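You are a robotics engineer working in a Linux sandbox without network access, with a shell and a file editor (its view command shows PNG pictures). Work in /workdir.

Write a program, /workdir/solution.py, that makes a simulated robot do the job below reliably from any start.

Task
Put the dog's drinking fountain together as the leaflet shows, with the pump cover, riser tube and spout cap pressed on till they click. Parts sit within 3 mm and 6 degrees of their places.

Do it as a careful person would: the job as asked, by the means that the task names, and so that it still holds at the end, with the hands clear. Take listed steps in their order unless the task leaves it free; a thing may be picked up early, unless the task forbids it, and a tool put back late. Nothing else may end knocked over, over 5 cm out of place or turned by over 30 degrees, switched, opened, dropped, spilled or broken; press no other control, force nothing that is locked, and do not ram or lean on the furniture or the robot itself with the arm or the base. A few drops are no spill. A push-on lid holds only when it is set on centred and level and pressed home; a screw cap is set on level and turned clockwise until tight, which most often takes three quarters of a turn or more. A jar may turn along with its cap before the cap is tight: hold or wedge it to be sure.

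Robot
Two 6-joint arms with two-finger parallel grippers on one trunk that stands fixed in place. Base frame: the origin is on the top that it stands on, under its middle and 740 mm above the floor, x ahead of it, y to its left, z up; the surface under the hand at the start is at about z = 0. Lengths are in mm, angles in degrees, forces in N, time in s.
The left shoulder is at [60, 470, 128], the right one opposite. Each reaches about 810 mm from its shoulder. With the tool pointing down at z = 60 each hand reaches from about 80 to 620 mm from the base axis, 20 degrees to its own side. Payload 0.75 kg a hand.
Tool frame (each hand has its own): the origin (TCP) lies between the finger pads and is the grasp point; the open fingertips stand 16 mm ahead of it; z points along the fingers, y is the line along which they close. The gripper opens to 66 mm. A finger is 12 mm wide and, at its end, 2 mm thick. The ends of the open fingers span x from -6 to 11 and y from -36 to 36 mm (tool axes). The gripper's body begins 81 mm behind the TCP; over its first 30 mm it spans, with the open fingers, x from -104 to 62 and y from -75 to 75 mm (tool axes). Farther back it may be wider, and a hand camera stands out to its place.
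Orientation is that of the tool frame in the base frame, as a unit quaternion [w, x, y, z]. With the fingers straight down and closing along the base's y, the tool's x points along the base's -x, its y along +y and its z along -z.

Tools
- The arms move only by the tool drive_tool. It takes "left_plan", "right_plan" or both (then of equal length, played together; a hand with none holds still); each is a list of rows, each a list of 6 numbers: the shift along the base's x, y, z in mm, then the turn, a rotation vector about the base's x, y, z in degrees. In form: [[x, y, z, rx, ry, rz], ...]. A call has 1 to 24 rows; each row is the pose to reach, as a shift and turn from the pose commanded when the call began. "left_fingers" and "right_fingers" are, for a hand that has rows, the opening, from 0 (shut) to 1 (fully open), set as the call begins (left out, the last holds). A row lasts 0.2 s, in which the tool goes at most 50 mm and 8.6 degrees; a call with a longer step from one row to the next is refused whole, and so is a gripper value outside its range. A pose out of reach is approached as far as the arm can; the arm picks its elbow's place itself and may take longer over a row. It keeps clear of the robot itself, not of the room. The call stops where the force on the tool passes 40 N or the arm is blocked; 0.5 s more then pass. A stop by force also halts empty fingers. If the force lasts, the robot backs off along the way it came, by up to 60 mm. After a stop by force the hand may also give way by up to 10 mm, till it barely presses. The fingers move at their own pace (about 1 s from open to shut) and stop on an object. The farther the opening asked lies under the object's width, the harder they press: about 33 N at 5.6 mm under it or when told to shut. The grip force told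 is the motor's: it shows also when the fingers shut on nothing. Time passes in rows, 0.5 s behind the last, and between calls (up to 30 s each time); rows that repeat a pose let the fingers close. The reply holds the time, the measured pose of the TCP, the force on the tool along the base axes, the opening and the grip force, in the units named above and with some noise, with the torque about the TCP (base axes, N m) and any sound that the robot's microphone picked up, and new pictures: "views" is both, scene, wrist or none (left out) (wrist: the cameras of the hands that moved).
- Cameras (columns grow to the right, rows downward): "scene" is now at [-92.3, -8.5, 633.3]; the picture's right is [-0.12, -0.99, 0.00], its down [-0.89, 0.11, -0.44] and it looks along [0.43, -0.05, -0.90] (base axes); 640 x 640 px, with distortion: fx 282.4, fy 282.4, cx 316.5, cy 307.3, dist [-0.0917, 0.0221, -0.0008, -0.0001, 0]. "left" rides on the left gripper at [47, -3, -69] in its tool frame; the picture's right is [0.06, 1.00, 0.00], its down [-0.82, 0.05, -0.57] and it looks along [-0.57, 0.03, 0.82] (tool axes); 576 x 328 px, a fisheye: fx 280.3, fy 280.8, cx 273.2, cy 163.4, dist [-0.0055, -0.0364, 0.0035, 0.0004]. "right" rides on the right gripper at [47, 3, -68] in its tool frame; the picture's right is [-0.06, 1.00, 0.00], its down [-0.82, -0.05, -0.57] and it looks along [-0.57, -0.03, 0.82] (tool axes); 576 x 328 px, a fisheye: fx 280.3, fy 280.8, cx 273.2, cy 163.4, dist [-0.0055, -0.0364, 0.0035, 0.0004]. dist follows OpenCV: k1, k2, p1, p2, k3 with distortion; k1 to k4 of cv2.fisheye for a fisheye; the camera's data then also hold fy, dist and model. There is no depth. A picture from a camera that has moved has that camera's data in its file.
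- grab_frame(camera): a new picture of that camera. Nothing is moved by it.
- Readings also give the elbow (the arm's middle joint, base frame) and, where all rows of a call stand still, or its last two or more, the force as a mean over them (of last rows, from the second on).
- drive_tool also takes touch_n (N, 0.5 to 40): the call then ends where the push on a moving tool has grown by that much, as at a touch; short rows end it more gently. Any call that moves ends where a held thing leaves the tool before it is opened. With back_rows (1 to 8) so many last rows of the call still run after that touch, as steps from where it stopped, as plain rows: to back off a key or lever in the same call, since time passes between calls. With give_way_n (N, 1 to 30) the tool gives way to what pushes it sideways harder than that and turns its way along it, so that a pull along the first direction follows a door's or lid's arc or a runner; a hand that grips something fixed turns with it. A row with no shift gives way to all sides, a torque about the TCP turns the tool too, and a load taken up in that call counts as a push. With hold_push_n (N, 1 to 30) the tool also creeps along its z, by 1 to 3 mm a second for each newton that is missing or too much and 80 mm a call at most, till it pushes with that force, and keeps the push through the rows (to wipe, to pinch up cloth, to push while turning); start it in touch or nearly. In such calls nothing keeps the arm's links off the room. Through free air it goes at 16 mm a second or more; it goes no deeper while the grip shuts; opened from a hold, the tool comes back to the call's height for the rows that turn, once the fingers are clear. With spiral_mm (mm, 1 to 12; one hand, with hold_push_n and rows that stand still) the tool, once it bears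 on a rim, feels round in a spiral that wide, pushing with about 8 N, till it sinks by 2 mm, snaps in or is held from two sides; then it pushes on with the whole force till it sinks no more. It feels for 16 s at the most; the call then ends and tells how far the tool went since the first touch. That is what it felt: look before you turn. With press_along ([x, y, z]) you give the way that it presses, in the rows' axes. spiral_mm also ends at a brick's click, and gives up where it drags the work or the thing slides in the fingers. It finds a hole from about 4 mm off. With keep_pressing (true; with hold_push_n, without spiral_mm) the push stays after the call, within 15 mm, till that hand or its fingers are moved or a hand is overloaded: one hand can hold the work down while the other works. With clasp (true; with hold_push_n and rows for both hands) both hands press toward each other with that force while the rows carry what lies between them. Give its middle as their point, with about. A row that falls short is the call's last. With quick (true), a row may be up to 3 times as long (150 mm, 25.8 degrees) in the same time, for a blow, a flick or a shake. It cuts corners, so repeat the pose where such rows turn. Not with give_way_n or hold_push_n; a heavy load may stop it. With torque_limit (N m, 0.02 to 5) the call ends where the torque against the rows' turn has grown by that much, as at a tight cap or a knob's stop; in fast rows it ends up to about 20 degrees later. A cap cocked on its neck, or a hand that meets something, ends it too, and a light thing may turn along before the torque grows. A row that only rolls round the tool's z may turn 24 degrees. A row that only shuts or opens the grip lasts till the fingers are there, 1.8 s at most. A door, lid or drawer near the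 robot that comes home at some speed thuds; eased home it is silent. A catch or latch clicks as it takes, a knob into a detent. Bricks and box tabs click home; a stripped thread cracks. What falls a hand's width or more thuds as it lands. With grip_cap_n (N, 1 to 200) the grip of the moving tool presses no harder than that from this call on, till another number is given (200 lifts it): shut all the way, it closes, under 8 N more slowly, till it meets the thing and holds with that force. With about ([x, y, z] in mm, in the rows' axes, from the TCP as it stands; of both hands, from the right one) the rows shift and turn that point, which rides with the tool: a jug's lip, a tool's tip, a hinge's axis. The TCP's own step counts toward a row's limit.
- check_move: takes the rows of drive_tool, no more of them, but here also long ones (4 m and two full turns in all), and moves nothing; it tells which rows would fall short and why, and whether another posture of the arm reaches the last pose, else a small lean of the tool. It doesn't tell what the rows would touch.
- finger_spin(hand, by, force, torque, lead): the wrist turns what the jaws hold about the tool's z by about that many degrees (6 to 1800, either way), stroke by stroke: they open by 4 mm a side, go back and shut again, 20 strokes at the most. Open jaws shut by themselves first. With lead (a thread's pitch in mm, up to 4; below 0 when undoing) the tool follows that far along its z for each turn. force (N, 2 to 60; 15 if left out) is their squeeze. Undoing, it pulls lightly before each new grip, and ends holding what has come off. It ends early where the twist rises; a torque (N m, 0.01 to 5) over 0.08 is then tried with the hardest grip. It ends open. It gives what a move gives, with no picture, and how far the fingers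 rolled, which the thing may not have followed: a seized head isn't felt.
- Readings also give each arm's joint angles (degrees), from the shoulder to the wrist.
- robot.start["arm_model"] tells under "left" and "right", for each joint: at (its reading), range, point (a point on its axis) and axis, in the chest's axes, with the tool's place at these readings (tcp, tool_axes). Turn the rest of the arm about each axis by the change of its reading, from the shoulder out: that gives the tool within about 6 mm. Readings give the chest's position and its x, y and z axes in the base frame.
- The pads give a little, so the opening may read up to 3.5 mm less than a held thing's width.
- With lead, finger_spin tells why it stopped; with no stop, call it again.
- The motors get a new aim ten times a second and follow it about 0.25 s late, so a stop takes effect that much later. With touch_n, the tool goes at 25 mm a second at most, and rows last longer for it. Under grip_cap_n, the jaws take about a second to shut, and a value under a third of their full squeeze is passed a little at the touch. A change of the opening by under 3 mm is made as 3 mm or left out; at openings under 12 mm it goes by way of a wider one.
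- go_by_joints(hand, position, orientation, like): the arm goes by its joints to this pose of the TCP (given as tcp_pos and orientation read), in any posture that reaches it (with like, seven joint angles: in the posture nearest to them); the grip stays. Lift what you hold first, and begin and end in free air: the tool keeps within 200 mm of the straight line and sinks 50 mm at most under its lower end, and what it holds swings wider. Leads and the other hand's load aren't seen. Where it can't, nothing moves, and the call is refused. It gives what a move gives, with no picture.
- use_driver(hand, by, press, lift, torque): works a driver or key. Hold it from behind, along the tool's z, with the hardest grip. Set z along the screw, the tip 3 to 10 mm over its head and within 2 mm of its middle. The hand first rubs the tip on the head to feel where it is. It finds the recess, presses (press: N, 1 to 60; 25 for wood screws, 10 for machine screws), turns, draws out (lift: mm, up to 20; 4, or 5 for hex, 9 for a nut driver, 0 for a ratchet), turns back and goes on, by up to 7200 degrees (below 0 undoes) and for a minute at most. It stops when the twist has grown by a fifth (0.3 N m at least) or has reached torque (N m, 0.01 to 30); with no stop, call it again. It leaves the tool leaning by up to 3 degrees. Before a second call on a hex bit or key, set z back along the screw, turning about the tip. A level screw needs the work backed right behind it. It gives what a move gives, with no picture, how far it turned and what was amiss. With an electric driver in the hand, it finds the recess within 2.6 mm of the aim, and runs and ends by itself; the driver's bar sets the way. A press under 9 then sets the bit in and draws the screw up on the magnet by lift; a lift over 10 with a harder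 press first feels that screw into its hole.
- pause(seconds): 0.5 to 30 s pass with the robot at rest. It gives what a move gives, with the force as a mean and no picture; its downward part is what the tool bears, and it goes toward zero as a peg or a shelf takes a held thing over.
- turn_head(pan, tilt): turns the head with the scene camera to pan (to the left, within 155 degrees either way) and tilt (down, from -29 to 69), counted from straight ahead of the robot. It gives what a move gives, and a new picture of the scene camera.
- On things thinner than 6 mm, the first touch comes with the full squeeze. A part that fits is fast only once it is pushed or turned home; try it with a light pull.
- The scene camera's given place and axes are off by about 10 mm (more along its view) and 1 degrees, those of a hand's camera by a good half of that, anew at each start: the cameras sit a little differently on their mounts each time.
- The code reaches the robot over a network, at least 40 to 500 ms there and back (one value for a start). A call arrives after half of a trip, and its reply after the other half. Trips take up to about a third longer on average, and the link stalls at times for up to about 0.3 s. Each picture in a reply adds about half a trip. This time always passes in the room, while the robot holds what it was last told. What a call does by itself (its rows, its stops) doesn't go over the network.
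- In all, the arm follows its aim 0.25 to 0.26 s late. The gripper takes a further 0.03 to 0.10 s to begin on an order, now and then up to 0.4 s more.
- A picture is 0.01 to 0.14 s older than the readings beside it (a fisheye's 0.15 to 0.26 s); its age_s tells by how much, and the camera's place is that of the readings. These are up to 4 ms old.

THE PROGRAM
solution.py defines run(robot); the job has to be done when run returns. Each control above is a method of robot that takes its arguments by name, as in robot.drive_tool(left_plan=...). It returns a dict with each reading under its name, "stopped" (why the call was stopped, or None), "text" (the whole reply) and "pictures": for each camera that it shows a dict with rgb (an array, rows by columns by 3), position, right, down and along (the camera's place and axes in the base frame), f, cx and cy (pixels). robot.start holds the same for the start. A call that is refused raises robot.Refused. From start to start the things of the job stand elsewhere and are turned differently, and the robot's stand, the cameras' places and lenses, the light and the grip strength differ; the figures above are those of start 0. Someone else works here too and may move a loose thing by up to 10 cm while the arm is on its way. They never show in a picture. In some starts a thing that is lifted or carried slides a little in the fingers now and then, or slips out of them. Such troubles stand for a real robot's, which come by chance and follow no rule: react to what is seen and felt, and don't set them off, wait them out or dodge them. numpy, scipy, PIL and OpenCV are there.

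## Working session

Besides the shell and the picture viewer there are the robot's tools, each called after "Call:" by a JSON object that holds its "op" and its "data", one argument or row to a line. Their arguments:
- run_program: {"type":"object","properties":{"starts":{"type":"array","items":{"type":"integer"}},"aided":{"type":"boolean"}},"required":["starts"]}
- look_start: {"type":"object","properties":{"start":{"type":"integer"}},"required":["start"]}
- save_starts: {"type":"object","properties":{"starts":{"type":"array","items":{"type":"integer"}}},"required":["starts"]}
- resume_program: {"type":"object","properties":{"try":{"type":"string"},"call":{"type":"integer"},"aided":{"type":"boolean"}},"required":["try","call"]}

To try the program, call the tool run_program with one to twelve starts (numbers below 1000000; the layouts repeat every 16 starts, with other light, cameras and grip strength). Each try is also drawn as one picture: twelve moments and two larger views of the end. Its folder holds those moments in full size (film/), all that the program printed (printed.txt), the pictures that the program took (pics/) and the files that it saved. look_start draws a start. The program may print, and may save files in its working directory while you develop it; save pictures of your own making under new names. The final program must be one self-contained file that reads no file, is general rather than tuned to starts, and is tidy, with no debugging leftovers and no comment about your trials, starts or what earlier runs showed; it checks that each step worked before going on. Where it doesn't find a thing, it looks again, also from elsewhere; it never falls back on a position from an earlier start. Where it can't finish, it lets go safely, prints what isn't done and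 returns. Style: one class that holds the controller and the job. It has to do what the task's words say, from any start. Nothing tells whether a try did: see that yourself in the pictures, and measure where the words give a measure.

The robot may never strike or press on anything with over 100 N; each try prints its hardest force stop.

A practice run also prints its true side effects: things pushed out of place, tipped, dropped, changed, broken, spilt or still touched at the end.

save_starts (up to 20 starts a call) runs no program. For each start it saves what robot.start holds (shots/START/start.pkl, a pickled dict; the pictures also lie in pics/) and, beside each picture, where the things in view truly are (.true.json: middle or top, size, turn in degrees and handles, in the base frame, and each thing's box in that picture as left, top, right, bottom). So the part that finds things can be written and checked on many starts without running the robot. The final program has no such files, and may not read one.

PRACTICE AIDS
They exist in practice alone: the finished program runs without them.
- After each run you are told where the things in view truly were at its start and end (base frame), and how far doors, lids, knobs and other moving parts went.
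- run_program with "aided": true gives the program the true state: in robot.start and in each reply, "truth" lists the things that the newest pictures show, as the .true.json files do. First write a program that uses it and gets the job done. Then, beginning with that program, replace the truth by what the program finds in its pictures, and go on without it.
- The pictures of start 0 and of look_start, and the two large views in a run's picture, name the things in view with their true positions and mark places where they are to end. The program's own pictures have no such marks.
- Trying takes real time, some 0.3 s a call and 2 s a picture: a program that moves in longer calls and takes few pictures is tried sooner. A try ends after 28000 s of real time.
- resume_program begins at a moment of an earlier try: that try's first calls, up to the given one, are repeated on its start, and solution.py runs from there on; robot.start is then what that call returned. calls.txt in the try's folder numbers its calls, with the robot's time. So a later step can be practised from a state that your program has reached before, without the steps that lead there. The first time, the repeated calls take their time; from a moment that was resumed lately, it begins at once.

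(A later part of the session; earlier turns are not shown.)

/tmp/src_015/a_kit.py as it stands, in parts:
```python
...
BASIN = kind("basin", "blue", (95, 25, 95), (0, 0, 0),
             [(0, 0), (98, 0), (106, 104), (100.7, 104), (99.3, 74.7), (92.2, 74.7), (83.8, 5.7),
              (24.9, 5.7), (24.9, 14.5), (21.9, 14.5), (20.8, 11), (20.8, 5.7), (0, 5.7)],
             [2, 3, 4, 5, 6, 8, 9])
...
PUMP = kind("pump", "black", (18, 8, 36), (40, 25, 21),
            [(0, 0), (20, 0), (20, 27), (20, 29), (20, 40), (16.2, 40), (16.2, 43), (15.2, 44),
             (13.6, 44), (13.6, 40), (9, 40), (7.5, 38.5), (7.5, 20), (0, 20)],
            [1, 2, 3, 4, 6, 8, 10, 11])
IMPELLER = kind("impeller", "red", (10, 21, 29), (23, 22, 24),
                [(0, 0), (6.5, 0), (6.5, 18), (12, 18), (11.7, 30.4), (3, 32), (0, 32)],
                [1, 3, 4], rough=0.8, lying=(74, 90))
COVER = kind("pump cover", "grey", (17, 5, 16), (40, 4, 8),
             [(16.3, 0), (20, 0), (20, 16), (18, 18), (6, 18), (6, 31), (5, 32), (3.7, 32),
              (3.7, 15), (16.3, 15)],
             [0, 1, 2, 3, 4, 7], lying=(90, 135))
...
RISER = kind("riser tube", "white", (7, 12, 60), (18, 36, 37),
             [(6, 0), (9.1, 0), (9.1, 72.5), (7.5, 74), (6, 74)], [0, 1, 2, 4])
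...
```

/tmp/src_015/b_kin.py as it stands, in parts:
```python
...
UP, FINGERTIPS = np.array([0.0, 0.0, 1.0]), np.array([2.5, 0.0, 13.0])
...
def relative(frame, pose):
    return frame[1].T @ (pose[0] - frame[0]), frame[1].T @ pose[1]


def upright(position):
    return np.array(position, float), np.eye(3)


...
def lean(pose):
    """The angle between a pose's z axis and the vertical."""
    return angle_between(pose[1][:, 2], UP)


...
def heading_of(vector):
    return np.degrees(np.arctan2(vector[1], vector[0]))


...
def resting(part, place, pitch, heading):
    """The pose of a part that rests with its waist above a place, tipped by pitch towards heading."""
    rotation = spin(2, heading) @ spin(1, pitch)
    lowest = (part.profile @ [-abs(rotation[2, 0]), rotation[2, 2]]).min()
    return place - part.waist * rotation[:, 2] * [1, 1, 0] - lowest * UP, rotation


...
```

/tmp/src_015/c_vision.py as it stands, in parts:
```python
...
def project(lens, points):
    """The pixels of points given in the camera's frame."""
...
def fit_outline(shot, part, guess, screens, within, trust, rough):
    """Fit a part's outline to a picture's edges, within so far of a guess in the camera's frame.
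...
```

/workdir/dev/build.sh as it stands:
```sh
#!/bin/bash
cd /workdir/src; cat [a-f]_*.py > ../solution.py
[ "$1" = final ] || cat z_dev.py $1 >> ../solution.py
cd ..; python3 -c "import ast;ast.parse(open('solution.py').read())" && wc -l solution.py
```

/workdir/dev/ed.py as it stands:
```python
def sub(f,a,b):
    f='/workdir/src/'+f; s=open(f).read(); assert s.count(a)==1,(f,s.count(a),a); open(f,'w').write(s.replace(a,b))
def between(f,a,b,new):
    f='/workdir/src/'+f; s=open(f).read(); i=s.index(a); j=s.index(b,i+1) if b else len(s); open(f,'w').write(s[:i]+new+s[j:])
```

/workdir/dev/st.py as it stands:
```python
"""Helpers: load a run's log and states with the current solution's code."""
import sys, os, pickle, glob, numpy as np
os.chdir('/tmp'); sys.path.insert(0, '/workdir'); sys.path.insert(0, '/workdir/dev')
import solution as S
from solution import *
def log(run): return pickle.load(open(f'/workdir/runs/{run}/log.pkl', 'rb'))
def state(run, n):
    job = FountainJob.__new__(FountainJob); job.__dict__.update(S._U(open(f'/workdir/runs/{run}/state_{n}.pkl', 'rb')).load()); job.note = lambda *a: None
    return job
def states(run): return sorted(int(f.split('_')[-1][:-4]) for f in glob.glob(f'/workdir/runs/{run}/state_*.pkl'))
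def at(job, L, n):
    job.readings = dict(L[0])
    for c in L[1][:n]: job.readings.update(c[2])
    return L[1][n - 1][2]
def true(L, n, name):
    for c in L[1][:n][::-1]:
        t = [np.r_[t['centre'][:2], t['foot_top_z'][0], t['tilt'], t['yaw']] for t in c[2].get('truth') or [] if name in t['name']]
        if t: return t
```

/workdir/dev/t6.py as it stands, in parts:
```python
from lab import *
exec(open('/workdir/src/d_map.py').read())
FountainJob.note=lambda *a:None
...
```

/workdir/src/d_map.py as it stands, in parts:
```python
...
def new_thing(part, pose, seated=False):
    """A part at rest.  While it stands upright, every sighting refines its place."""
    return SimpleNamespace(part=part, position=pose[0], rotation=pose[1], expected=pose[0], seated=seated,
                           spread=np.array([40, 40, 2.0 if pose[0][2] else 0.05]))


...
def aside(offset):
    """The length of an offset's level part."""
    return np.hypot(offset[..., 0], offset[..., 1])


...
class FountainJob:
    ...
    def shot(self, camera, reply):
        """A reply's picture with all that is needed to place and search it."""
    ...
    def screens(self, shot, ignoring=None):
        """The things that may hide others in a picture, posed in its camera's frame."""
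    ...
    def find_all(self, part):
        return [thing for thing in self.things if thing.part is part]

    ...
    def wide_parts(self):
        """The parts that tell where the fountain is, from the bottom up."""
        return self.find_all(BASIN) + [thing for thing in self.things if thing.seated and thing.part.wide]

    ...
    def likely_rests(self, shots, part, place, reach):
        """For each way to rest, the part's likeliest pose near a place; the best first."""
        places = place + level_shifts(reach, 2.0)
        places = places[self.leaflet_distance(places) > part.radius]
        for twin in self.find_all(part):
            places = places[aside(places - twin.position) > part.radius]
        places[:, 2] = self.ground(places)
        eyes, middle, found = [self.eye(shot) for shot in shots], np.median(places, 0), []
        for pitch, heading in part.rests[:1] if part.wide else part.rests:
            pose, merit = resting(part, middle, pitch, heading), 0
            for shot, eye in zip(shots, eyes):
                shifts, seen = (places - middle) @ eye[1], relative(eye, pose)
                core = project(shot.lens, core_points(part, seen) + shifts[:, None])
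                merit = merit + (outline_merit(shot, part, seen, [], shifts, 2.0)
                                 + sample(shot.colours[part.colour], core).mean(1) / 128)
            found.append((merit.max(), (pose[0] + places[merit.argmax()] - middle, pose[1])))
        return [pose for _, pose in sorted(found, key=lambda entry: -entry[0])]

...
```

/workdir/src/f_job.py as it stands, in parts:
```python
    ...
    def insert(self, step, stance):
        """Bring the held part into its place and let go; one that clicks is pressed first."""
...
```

View /tmp/s.png

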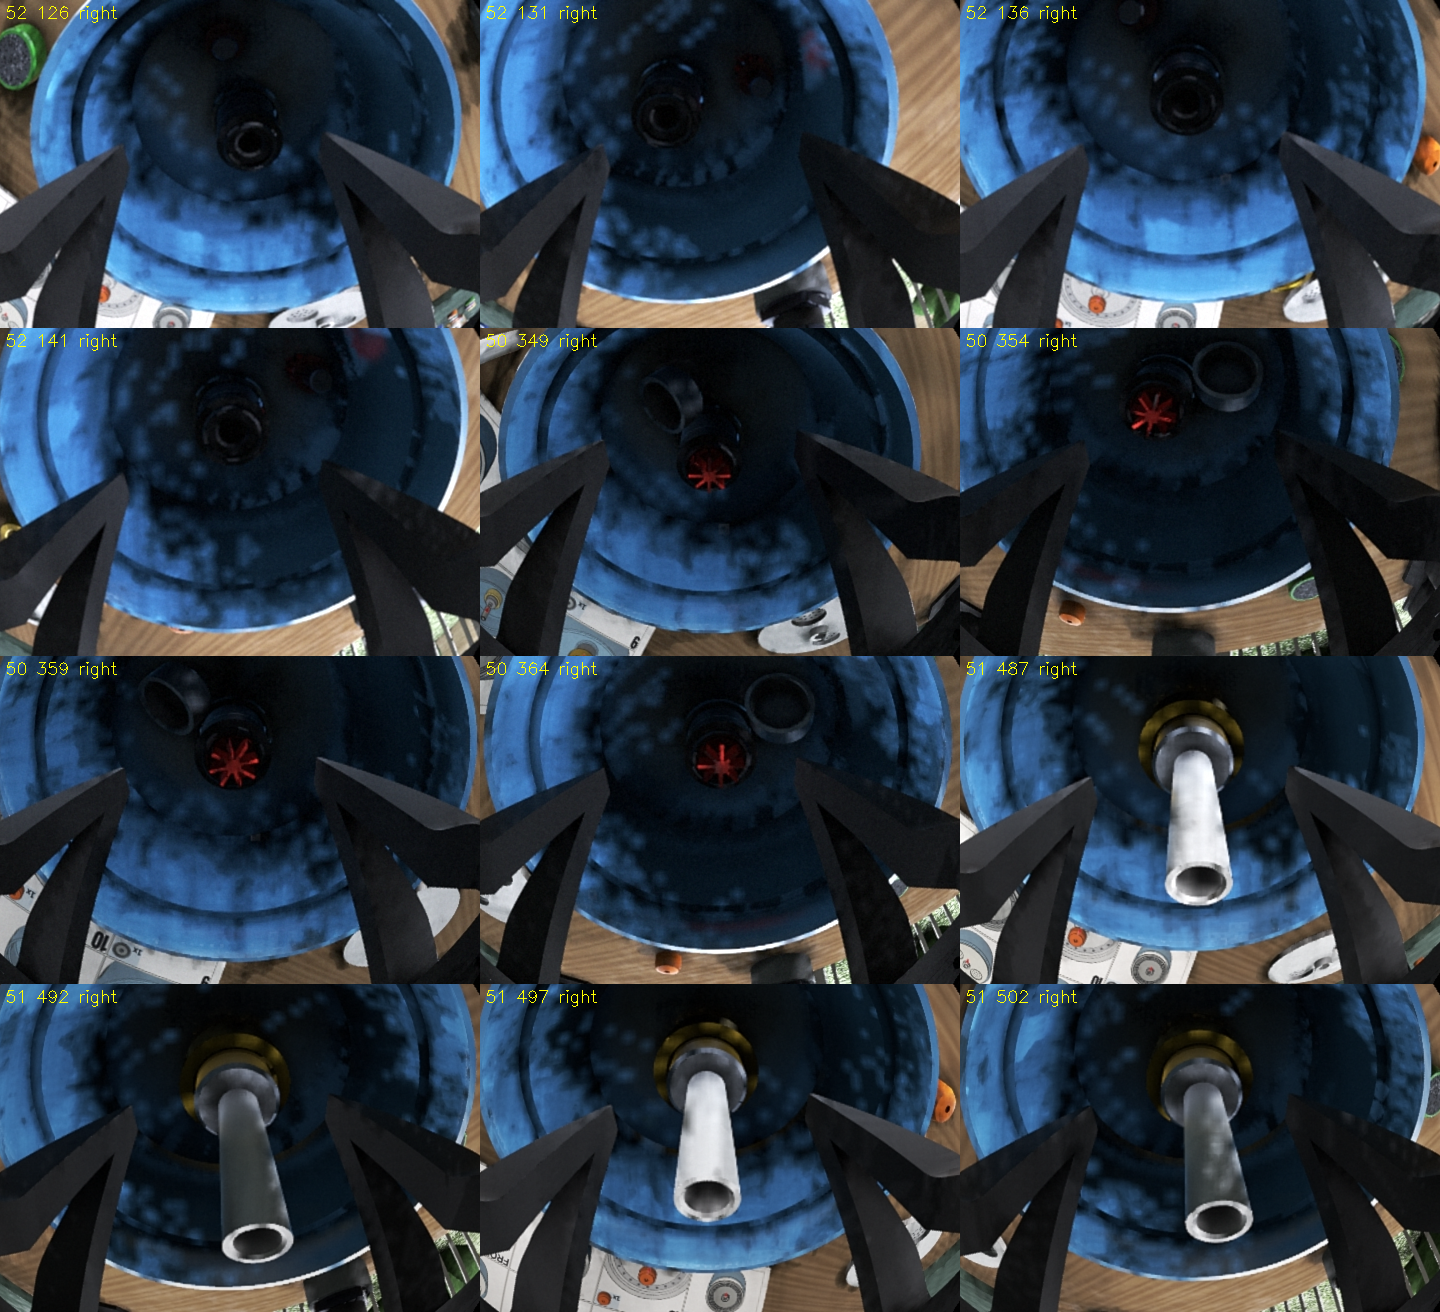

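```bash
cd /workdir; dev/build.sh; cat > dev/t16.py <<'EOF'
"""Replay inspections of real runs."""
import sys,time; sys.path.insert(0,'/workdir/dev')
from st import *
CASES=[('016_start52',IMPELLER,'impeller',[(126,131),(136,141),(193,198),(206,211)]),
       ('016_start50',COVER,'pump cover',[(349,354),(359,364),(464,469),(477,482)]),
       ('016_start51',RISER,'riser',[(487,492),(497,502),(607,612)]),
       ('016_start50',PUMP,'fountain pump',[(57,62)])]
def setup(run,part,L,pair):
    job=state(run,max(n for n in states(run) if n<=pair[0])); job.lost=None
    job.things=[t for t in job.things if t.part is not part]; shots=[]
    for n in pair:
        k=min((m for m in range(n-4,n+3) if set(L[1][m-1][2].get('pictures') or {})-{'scene'}),key=lambda m:abs(m-n))
        r=at(job,L,k); shots.append(job.shot([c for c in r['pictures']][0],r))
    return job,shots
if __name__=='__main__':
  for run,part,name,pairs in CASES:
    L=log(run)
    for pair in pairs:
        job,shots=setup(run,part,L,pair); t=true(L,pair[1],name)[0]; b=job.find_all(BASIN)[0].position; tb=true(L,pair[1],'basin')[0]; mid=np.r_[t[:2]-tb[:2]+b[:2],0]
        t0=time.time(); poses=job.likely_rests(shots,part,b*[1,1,0]+[0,0,5.7],84); print(run,pair,'true',mid[:2],t[2:4],round(time.time()-t0,1))
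        if part is RISER: poses=[upright(b+65*UP)]
        shown=0
        for i,p in enumerate(poses):
            m=p[0]+p[1][:,2]*part.height/2; near=aside(m-mid)<9
            if i<2 or (near and shown<3):
                shown+=near; th=new_thing(part,p); out=[]
                for s in shots:
                    eye=job.eye(s); spread=np.diag([25.]*3+[(1. if lean(p)%180<1 else 36.)]*2)
                    f=fit_outline(s,part,relative(eye,p),job.screens(s),5.,np.linalg.inv(spread),lean(p)%180>1); out.append(f and (round(float(f.support),2),round(float(f.colour),2),f.length))
                print('   ',i,'*' if near else ' ',m.round(),round(lean(p)),round(heading_of(p[1][:,2])),out)
EOF
python3 dev/t16.py
```

```text
1958 solution.py
016_start52 (126, 131) true [ 233.  -145.5] [  7. 180.] 4.3
    0   [271. -82.  22.] 180 0 [None, None]
    1   [267. -90.  22.] 0 0 [None, None]
016_start52 (136, 141) true [ 233.  -145.5] [  7. 180.] 3.9
    0   [259. -96.  22.] 0 0 [None, None]
    1   [269. -92.  18.] 90 180 [None, None]
016_start52 (193, 198) true [ 233.  -145.5] [  7. 180.] 4.1
    0   [305. -30.  22.] 0 0 [(0.41, 0.0, 68), (0.52, 0.0, 52)]
    1   [281. -90.  22.] 180 0 [None, None]
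016_start52 (206, 211) true [ 233.  -145.5] [  7. 180.] 3.9
    0   [281. -86.  22.] 180 0 [None, None]
    1   [273. -89.  18.] 90 120 [None, None]
016_start50 (349, 354) true [ 368.4 -147.3] [ -9. 137.] 4.1
    0 * [ 367. -147.   21.] 135 165 [(0.84, 0.12, 215), (0.86, 0.04, 211)]
    1 * [ 367. -150.   21.] 135 180 [(0.83, 0.17, 214), (0.86, 0.04, 211)]
    2 * [ 367. -145.   21.] 135 150 [(0.83, 0.17, 214), (0.86, 0.06, 211)]
016_start50 (359, 364) true [ 368.4 -147.3] [ -9. 137.] 4.2
    0 * [ 367. -147.   21.] 135 165 [(0.81, 0.08, 238), (0.78, 0.06, 209)]
    1 * [ 367. -150.   21.] 135 180 [(0.8, 0.15, 236), (0.78, 0.08, 209)]
    2 * [ 367. -147.   21.] 135 150 [(0.79, 0.15, 238), (0.63, 0.06, 215)]
016_start50 (464, 469) true [ 368.4 -147.3] [ -9. 137.] 4.1
    0 * [ 367. -147.   21.] 135 165 [(0.78, 0.31, 226), (0.8, 0.07, 160)]
    1   [ 381. -115.   21.] 135 -30 [(0.68, 0.0, 124), (0.58, 0.0, 137)]
    2 * [ 369. -150.   21.] 135 180 [(0.79, 0.23, 226), (0.81, 0.07, 160)]
    4 * [ 367. -145.   21.] 135 150 [(0.77, 0.27, 228), (0.8, 0.04, 160)]
016_start50 (477, 482) true [ 368.4 -147.3] [ -9. 137.] 3.7
    0 * [ 367. -147.   21.] 135 165 [(0.85, 0.17, 219), (0.79, 0.08, 207)]
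    1 * [ 367. -150.   21.] 135 180 [(0.86, 0.27, 219), (0.82, 0.12, 209)]
    2 * [ 369. -145.   21.] 135 150 [(0.85, 0.21, 219), (0.79, 0.1, 207)]
016_start51 (487, 492) true [349.4 -31.7] [ 65. 180.] 1.6
    0 * [349. -32. 102.] 0 0 [(0.88, 0.94, 204), (0.9, 0.0, 212)]
016_start51 (497, 502) true [349.4 -31.7] [ 65. 180.] 1.7
    0 * [349. -32. 102.] 0 0 [(0.86, 0.98, 204), (0.86, 0.0, 205)]
016_start51 (607, 612) true [349.4 -31.7] [ 65. 180.] 1.5
    0 * [349. -32. 102.] 0 0 [(0.85, 0.93, 212), (0.87, 1.0, 210)]
016_start50 (57, 62) true [ 331.7 -157.2] [ 0. 90.] 1.9
    0   [ 364. -110.   28.] 180 0 [(0.79, 0.5, 151), (0.46, 0.27, 283)]
    1   [ 364. -103.   26.] 90 90 [(0.36, 0.54, 249), (0.43, 0.35, 231)]
    3 * [ 331. -159.   26.] 90 -135 [(0.69, 0.5, 222), (0.63, 0.38, 227)]
    8 * [ 331. -159.   26.] 90 -120 [(0.71, 0.5, 222), (0.61, 0.4, 234)]
```

```bash
cd /workdir; cat > /tmp/e.py <<'EOF'
import sys; sys.path.insert(0,'/workdir/dev')
from ed import *
sub('d_map.py','''        for twin in self.find_all(part):
            places = places[aside(places - twin.position) > part.radius]
''','''        for other in self.things:
            if other.part is part or (other.seated and not other.part.wide and len(self.wide_parts()) == 1):
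                places = places[aside(places - other.position) > other.part.radius + 5]
''')
EOF
python3 /tmp/e.py; dev/build.sh; cat > /tmp/a.py <<'EOF'
import sys; sys.path.insert(0,'/workdir/dev')
from t16 import *
run,part,name,pairs=CASES[0]; L=log(run); tiles=[]
for pair in pairs[:2]:
    job,shots=setup(run,part,L,pair); p=resting(part,np.array([233.,-145.5,5.7]),180,0)
    for s in shots:
        eye=job.eye(s); c=project(s.lens,relative(eye,upright([233,-145.5,15]))[0]).astype(int); rgb=np.pad(s.rgb,((40,40),(40,40),(0,0))); m=np.pad(s.colours['red'],40)
        crop=rgb[c[1]:c[1]+80,c[0]:c[0]+80]; sm=cv2.GaussianBlur(crop.astype(np.float32),(0,0),.9); warm=np.log((sm[...,0]+8)/(sm[...,1]+8))
        print(np.percentile(warm,[10,50,90,95,99]).round(2)*100, sm.reshape(-1,3)[warm.argmax()])
        tiles.append(np.vstack([cv2.resize(x,None,fx=4,fy=4,interpolation=0) for x in (np.clip(crop*4.,0,255).astype(np.uint8)[...,::-1],np.dstack([m[c[1]:c[1]+80,c[0]:c[0]+80]]*3))]))
        f=fit_outline(s,part,relative(eye,p),job.screens(s),5.,np.linalg.inv(np.diag([25.]*3+[1.]*2)),False); print(f and (f.support,f.colour,f.length))
    print([(q[0].round(),round(lean(q))) for q in job.likely_rests(shots,part,job.find_all(BASIN)[0].position+[0,0,5.7],84)[:6]])
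cv2.imwrite('/tmp/s.png',np.hstack(tiles))
EOF
python3 /tmp/a.py
```

```text
1959 solution.py
[-28. -20.   8.  17.  26.] [5.7 1.5 2.5]
(np.float64(0.5857142857142857), np.float64(0.0), 140)
[-49. -23.  18.  32.  49.] [19.7  4.6  5.6]
(np.float64(0.5245901639344263), np.float64(0.020833333333333332), 122)
[(array([279., -95.,  12.]), 74), (array([275., -98.,  18.]), 90), (array([275., -96.,  12.]), 74), (array([262., -89.,  18.]), 90), (array([279., -96.,  18.]), 90), (array([265., -86.,  18.]), 90)]
[-29.  -3.   0.  16.  32.] [10.   3.   4.6]
(np.float64(0.5263157894736842), np.float64(0.0), 76)
[-45. -22.  18.  33.  48.] [18.2  3.9  4.7]
(np.float64(0.696969696969697), np.float64(0.041666666666666664), 132)
[(array([297., -32.,  38.]), 180), (array([267., -96.,  12.]), 74), (array([278., -32.,  18.]), 90), (array([320., -34.,  12.]), 74), (array([277., -36.,  18.]), 90), (array([280., -76.,  18.]), 90)]
```

View /tmp/s.png

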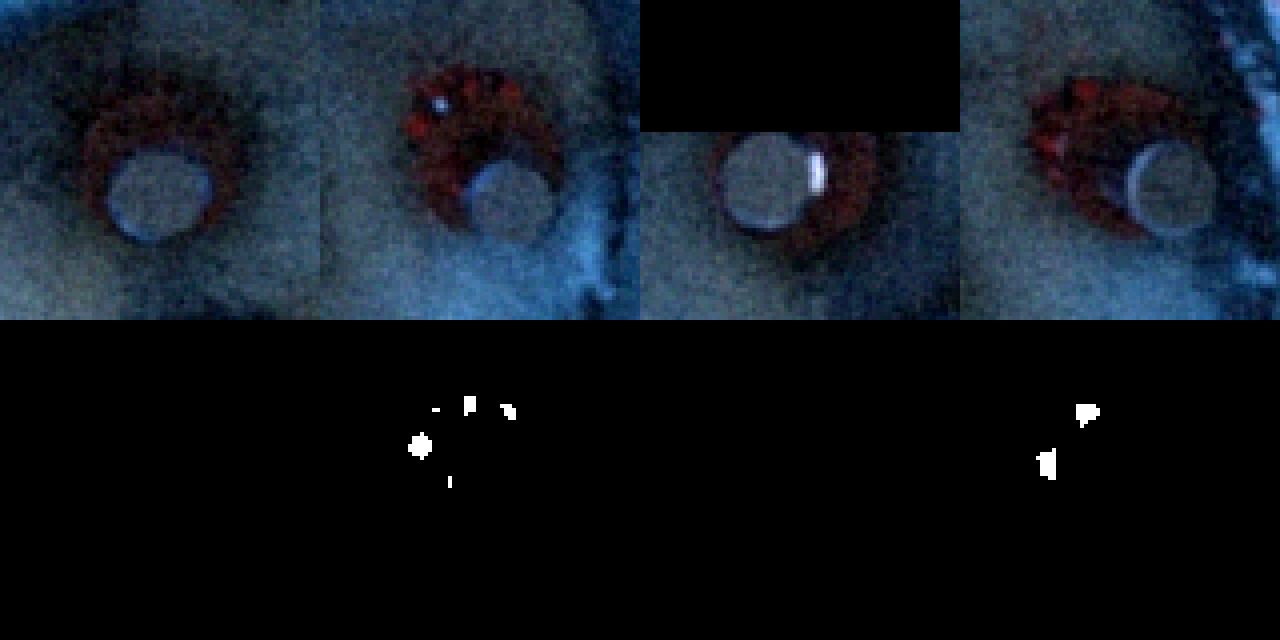

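```bash
cd /workdir && ls && ls src dev runs && wc -l src/* && cat dev/build.sh
```

```text
dev
pics
runs
shots
solution.py
src
start0
dev:
an1.py
an2.py
an3.py
an4.py
an5.py
an6.py
base.py
build.sh
cmdlog.py
crop.py
e1.py
e2.py
e3.py
e4.py
e5.py
e6.py
ed.py
fake.py
fitfing.py
fitlid.py
fitprof.py
held.py
kin.py
lab.py
mont.py
moves.py
play.py
prof0.py
refine.py
replay.py
sh.py
show.py
st.py
t1.py
t11.py
t12.py
t13.py
t14.py
t15.py
t16.py
t2.py
t3.py
t4.py
t5.py
t6.py
t7.py
t8.py
t9.py
vis.py
world.py
x_drops.py

runs:
002_start0
003_start0
004_start8
005_start8
006_start9
007_start2
008_start16
008_start17
008_start18
008_start19
008_start20
008_start21
008_start22
008_start23
009_start24
009_start25
009_start26
009_start27
009_start28
009_start29
009_start30
009_start31
010_start8
011_start8
012_start8
013_start0
013_start13
013_start3
013_start6
014_start32
014_start33
014_start38
014_start40
015_start37
015_start43
015_start45
015_start48
016_start50
016_start51
016_start52
016_start55

src:
a_kit.py
b_kin.py
c_vision.py
d_map.py
e_motion.py
f_job.py
z_dev.py
   102 src/a_kit.py
   158 src/b_kin.py
   311 src/c_vision.py
   450 src/d_map.py
   400 src/e_motion.py
   428 src/f_job.py
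   110 src/z_dev.py
  1959 total
#!/bin/bash
cd /workdir/src; cat [a-f]_*.py > ../solution.py
[ "$1" = final ] || cat z_dev.py $1 >> ../solution.py
cd ..; python3 -c "import ast;ast.parse(open('solution.py').read())" && wc -l solution.py
```

```bash
cd /workdir && cat src/a_kit.py src/b_kin.py
```

```text
"""Put the dog's drinking fountain together with two arms and their cameras.

Every part is a solid of revolution, so it is found by its colour and measured by
fitting its outline to the edges in a picture.  The same measurements calibrate the
arms, whose readings are off by millimetres and degrees.  Lengths are in mm, angles in
degrees.  A pose is a pair (position, rotation matrix); a part's origin is the middle
of its foot.
"""
from types import SimpleNamespace

import cv2
import numpy as np
from scipy.spatial.transform import Rotation

# ---------------------------------------------------------------------------- the kit


def kind(name, colour, core, grip, profile, creases, rough=0.1, squeeze=0.0, lying=(90,)):
    """A kind of part.

    core: radius, bottom and top of the cylinder that shows its colour.
    grip: its width, the height of the fingertips on it, and its waist, to turn it over by.
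    profile: its section as (radius, height) corners; creases: those that show as edges.
    rough: how far its radius may look off.  squeeze: the opening to ask for when gripping it.
    lying: the pitches at which it may lie on its side.
    """
    profile = np.array(profile, float)
    rests = [(0, 0), (180, 0)] + [(pitch, heading) for pitch in lying for heading in range(0, 360, 15)]
    return SimpleNamespace(name=name, colour=colour, core=core, profile=profile, creases=creases,
                           width=grip[0], grip_height=grip[1], waist=grip[2], rough=rough,
                           squeeze=squeeze, radius=profile[:, 0].max(), height=profile[:, 1].max(),
                           wide=profile[:, 0].max() > 50, rests=rests)


BASIN = kind("basin", "blue", (95, 25, 95), (0, 0, 0),
             [(0, 0), (98, 0), (106, 104), (100.7, 104), (99.3, 74.7), (92.2, 74.7), (83.8, 5.7),
              (24.9, 5.7), (24.9, 14.5), (21.9, 14.5), (20.8, 11), (20.8, 5.7), (0, 5.7)],
             [2, 3, 4, 5, 6, 8, 9])
# The basin as it shows when its inside is covered.
RIM = kind("basin", "blue", BASIN.core, (0, 0, 0),
           [(0, 0), (98, 0), (106, 104), (100.7, 104), (0, 104)], [2, 3])
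PUMP = kind("pump", "black", (18, 8, 36), (40, 25, 21),
            [(0, 0), (20, 0), (20, 27), (20, 29), (20, 40), (16.2, 40), (16.2, 43), (15.2, 44),
             (13.6, 44), (13.6, 40), (9, 40), (7.5, 38.5), (7.5, 20), (0, 20)],
            [1, 2, 3, 4, 6, 8, 10, 11])
IMPELLER = kind("impeller", "red", (10, 21, 29), (23, 22, 24),
                [(0, 0), (6.5, 0), (6.5, 18), (12, 18), (11.7, 30.4), (3, 32), (0, 32)],
                [1, 3, 4], rough=0.8, lying=(74, 90))
COVER = kind("pump cover", "grey", (17, 5, 16), (40, 4, 8),
             [(16.3, 0), (20, 0), (20, 16), (18, 18), (6, 18), (6, 31), (5, 32), (3.7, 32),
              (3.7, 15), (16.3, 15)],
             [0, 1, 2, 3, 4, 7], lying=(90, 135))
FOAM = kind("foam sleeve", "yellow", (27, 6, 26), (58, 10, 15),
            [(21, 0), (29, 0), (29, 30), (22, 30), (21, 28)], [0, 1, 2, 3], rough=0.6, squeeze=55.5)
RISER = kind("riser tube", "white", (7, 12, 60), (18, 36, 37),
             [(6, 0), (9.1, 0), (9.1, 72.5), (7.5, 74), (6, 74)], [0, 1, 2, 4])
TRAY = kind("filter tray", "white", (93, 5, 11), (32, 13, 18),
            [(9.5, 0), (97, 0), (97, 11), (16, 11), (16, 24), (9.5, 24)], [1, 2, 4, 5])
FILTER = kind("carbon filter", "green", (25, 4, 14), (52, 7, 9),
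              [(0, 0), (26, 0), (26, 16.2), (24.5, 18), (21.9, 18), (0, 18)], [1, 2, 4])
LID = kind("steel lid", "grey", (102, 3, 6), (41, 7.5, 12),
           [(9.4, 0), (99, 0), (99, 3), (106, 3), (106, 6.3), (94, 6.3), (89.2, 3), (82.6, 3),
            (69.7, 3), (20.6, 3.2), (20.6, 15.6), (17.6, 20.3), (9.4, 20.3)],
           [3, 4, 5, 6, 7, 8, 9, 10, 11, 12])
CAP = kind("spout cap", "orange", (17, 4, 16), (38, 4, 9),
           [(9.2, 0), (19, 0), (19, 17.5), (16, 23), (3.7, 26), (3.7, 20), (9.2, 20)], [0, 1, 2, 3, 4])


def step(part, seat, depth, guided, tilt, pad, clicks=False, stop=0.0):
    """A step of the leaflet.

    seat: the height of the part's foot in the end.  depth: how far it slides in to get there;
    guided: from how far above it can't miss any more; stop: how far above it is let go.
    tilt: how far the hand may tilt.  pad: the opening and height at which fingertips meet its top.
    """
    return SimpleNamespace(part=part, seat=seat, depth=depth, guided=guided, tilt=tilt, pad=pad,
                           clicks=clicks, stop=stop)


STEPS = [step(PUMP, 6.7, 9.3, 8, 15, (26, 44)),
         step(IMPELLER, 28.7, 18, 13, 10, (0, 32)),
         step(COVER, 46.7, 4, 4, 10, (22, 18), clicks=True),
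         step(FOAM, 16.0, 49, 42, 15, (48, 30), stop=35),
         step(RISER, 65.0, 14, 8, 10, (10, 74), clicks=True),
         step(TRAY, 75.0, 64, 25, 35, (24, 24)),
         step(FILTER, 78.0, 8, 6.5, 15, (42, 18)),
         step(FILTER, 78.0, 8, 6.5, 15, (42, 18)),
         step(LID, 100.3, 39, 15, 20, (24, 20)),
         step(CAP, 127.0, 12, 7, 10, (10, 25.5), clicks=True)]
# The tray's pockets lie this far from its axis; the holes in their floors show where.
POCKET_OFFSET, POCKET_FLOOR, BASIN_FLOOR = 55.0, 3.2, 5.7
POCKET_HOLES = np.array([(radius * np.cos(a), radius * np.sin(a), 0) for radius, count in ((8, 6), (16.8, 12))
                         for a in np.arange(count) * 2 * np.pi / count])
# The leaflet is a board that leans back from its front edge.
LEAFLET_WIDTH, LEAFLET_DEPTH, LEAFLET_HEIGHT, LEAFLET_LEAN = 420.0, 193.0, 265.0, 33.0
# The robot's own head pole and arm bases as columns: x, y, radius, top.
COLUMNS = np.array([(0, 0, 52, 55), (0, 0, 38, 120), (0, 0, 30, 700),
                    (60, 470, 105, 25), (60, 470, 75, 170), (-40, 470, 70, 80),
                    (60, -470, 105, 25), (60, -470, 75, 170), (-40, -470, 70, 80)])
# The robot stops where, by its readings, a hand would come this near to the pole's axis.
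POLE_ROOM = 45.0

# ------------------------------------------------------------------- poses and the arms

HANDS = ("left", "right")
SHOULDER = {"left": np.array([60.0, 470.0, 128.0]), "right": np.array([60.0, -470.0, 128.0])}
UPPER_ARM, FOREARM, HAND, ELBOW_KINK = 305.9, 300.0, 200.0, 11.3
JOINT_RANGE = np.array([(-160, -98, 34, -100, 12, -166), (160, 66, 170, 100, 122, 166)])
# Friction lets each joint trail its command by about PLAY; STIFFNESS is in N m a degree.
PLAY = np.array([0.15, 1.0, 0.75, 0.1, 0.3, 0.1])
STIFFNESS = np.array([0.75, 3.4, 3.3, 0.18, 0.65, 0.18])
UP, FINGERTIPS = np.array([0.0, 0.0, 1.0]), np.array([2.5, 0.0, 13.0])
# Corners of a shut finger in the tool frame: the near edge's root and tip, the tip's
# inner corners, the far edge's root; then further points of its bulk.
FINGER = np.array([(16.8, 22.1, -30), (7.2, 3.1, 16), (7.2, -0.14, 16), (-2.15, -0.14, 16),
                   (-19.1, 4.6, -30), (-36, 6, -70), (20, 36, -42), (22, 46, -58)])
# Spread of an arm's errors: joint zeros, sag under gravity, base shift and lean, tool offset.
ARM_SPREAD = np.array([2.5] * 6 + [1.0] * 3 + [8.0] * 3 + [0.5] * 2 + [1.5] * 3 + [0.5] * 3)
HEAD_SPREAD = np.array([1e-3] * 14 + [10.0, 10.0, 20.0] + [1.2] * 3)


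def turn(vector):
    """The matrix of a rotation vector."""
    return Rotation.from_rotvec(vector, degrees=True).as_matrix()


def turn_between(start, end):
    """The rotation vector that takes one orientation to another."""
    return Rotation.from_matrix(end @ start.T).as_rotvec(degrees=True)


def spin(axis, angles):
    """Rotation matrices about the x (0), y (1) or z (2) axis."""
    angles = np.radians(angles)
    i, j = (axis + 1) % 3, (axis + 2) % 3
    out = np.zeros(np.shape(angles) + (3, 3))
    out[..., axis, axis] = 1
    out[..., i, i] = out[..., j, j] = np.cos(angles)
    out[..., j, i] = np.sin(angles)
    out[..., i, j] = -np.sin(angles)
    return out


def unit(vectors):
    return vectors / (np.linalg.norm(vectors, axis=-1, keepdims=True) + 1e-12)


def compose(outer, inner):
    return outer[0] + outer[1] @ inner[0], outer[1] @ inner[1]


def relative(frame, pose):
    return frame[1].T @ (pose[0] - frame[0]), frame[1].T @ pose[1]


def upright(position):
    return np.array(position, float), np.eye(3)


def raised(pose, height):
    return pose[0] + height * UP, pose[1]


def angle_between(first, second):
    return np.degrees(np.arccos(np.clip((unit(first) * unit(second)).sum(-1), -1, 1)))


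def lean(pose):
    """The angle between a pose's z axis and the vertical."""
    return angle_between(pose[1][:, 2], UP)


def facing(yaw, tilt):
    """Fingers down, the camera looking towards yaw, the fingertips leaning that way by tilt."""
    return spin(2, yaw) @ spin(1, np.negative(tilt)) @ np.diag([-1.0, 1.0, -1.0])


def heading_of(vector):
    return np.degrees(np.arctan2(vector[1], vector[0]))


def joints_for(hand, pose):
    """The joint angles (..., 6) that give tool poses, with the arm stretched if too far."""
    position, rotation = pose
    x, y, z = np.moveaxis(position - HAND * rotation[..., 2] - SHOULDER[hand], -1, 0)
    cosine = (x * x + y * y + z * z - UPPER_ARM ** 2 - FOREARM ** 2) / (2 * UPPER_ARM * FOREARM)
    bend = np.arccos(np.clip(cosine, -1, 1))
    rise = (np.arctan2(z, np.hypot(x, y))
            + np.arctan2(FOREARM * np.sin(bend), UPPER_ARM + FOREARM * np.cos(bend)))
    waist, bend, rise = np.degrees([np.arctan2(y, x), bend, rise])
    rest = (spin(2, waist) @ spin(1, bend - rise)).swapaxes(-1, -2) @ (rotation[..., ::-1] * [1, 1, -1])
    wrist = np.degrees([np.arctan2(rest[..., 1, 0], -rest[..., 2, 0]),
                        np.arccos(np.clip(rest[..., 0, 0], -1, 1)),
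                        np.arctan2(rest[..., 0, 1], rest[..., 0, 2])])
    return np.stack([waist, 90 - rise - ELBOW_KINK, bend + ELBOW_KINK, *wrist], -1)


def within_range(joints):
    return ((joints > JOINT_RANGE[0]) & (joints < JOINT_RANGE[1])).all(-1)


def tool_pose(hand, joints):
    """The tool poses that joint angles (..., 6) give."""
    frame = spin(2, joints[..., 0]) @ spin(1, joints[..., 1] + ELBOW_KINK - 90)
    position = SHOULDER[hand] + UPPER_ARM * frame[..., 0]
    frame = frame @ spin(1, joints[..., 2] - ELBOW_KINK)
    position = position + FOREARM * frame[..., 0]
    frame = frame @ spin(0, joints[..., 3]) @ spin(1, joints[..., 4]) @ spin(0, joints[..., 5])
    return position + HAND * frame[..., 0], frame[..., ::-1] * [-1, 1, 1]


def true_tool_pose(hand, joints, errors):
    """Where the fingers truly are at these joint readings, given the arm's errors."""
    upper = joints[..., 1] + ELBOW_KINK - 90
    fore = joints[..., 1] + joints[..., 2] - 90
    upper, fore, tool = np.cos(np.radians([upper, fore, fore + joints[..., 4]]))
    joints = joints + errors[:6]
    joints[..., 1] += errors[6] * (0.6 * upper + 0.35 * fore + 0.08 * tool)
    joints[..., 2] += errors[7] * (0.8 * fore + 0.2 * tool)
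    joints[..., 4] += errors[8] * tool
    position, rotation = tool_pose(hand, joints)
    foot, stand = SHOULDER[hand] * [1, 1, 0], spin(0, errors[12]) @ spin(1, errors[13])
    pose = (position - foot) @ stand.T + foot + errors[9:12], stand @ rotation
    return compose(pose, (errors[14:17], turn(errors[17:])))


def body_points():
    """Points on the side of the gripper's body that faces the table, in the tool frame."""
    points = [(x, y, -81) for x in (-30, -14, 2, 18) for y in np.linspace(-75, 75, 9)]
    points += [(x, y, z) for x in (-30, 18) for y in (-75, 75) for z in (-98, -115)]
    section = [(-104, -130), (-104, -92), (-85, -89), (-66, -86), (-48, -83),
               (35, -70), (45, -60), (62, -60), (62, -76), (62, -93), (62, -110)]
    points += [(x, y, z) for x, z in section for y in (-26, 0, 26)]
    points += [(45 * np.cos(a), 45 * np.sin(a), z) for a in np.arange(8) * np.pi / 4
               for z in (-160, -225)]
    return np.array(points, float)


def finger_points(opening):
    """Points along the outer edges of both fingers and on their carriages, in the tool frame."""
    edges = (FINGER[1], FINGER[0]), (FINGER[3] + [0, 3, 0], FINGER[4] + [0, 12, 0])
    points = [tip + np.outer(np.linspace(0, 1.5, 7), root - tip) for tip, root in edges]
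    points = np.vstack(points + [(-22, 38, -72), (0, 40, -72)]) + [0, opening / 2, 0]
    return np.vstack([points, points * [1, -1, 1]])


def resting(part, place, pitch, heading):
    """The pose of a part that rests with its waist above a place, tipped by pitch towards heading."""
    rotation = spin(2, heading) @ spin(1, pitch)
    lowest = (part.profile @ [-abs(rotation[2, 0]), rotation[2, 2]]).min()
    return place - part.waist * rotation[:, 2] * [1, 1, 0] - lowest * UP, rotation


def grip_pose(part, pose, yaw, tilt, turning=False, roll=0.0):
    """The tool poses that hold a part with this pose, by its waist if it is to be turned over."""
    rotation, slant = facing(yaw, tilt) @ spin(0, roll), np.radians(tilt)
    height = part.grip_height + 3 * np.cos(slant) + 4.7 * np.abs(np.sin(slant))
    height = np.where(turning, part.waist, height)
    return pose[0] + np.multiply.outer(height, pose[1][:, 2]) - rotation @ FINGERTIPS, rotation
```

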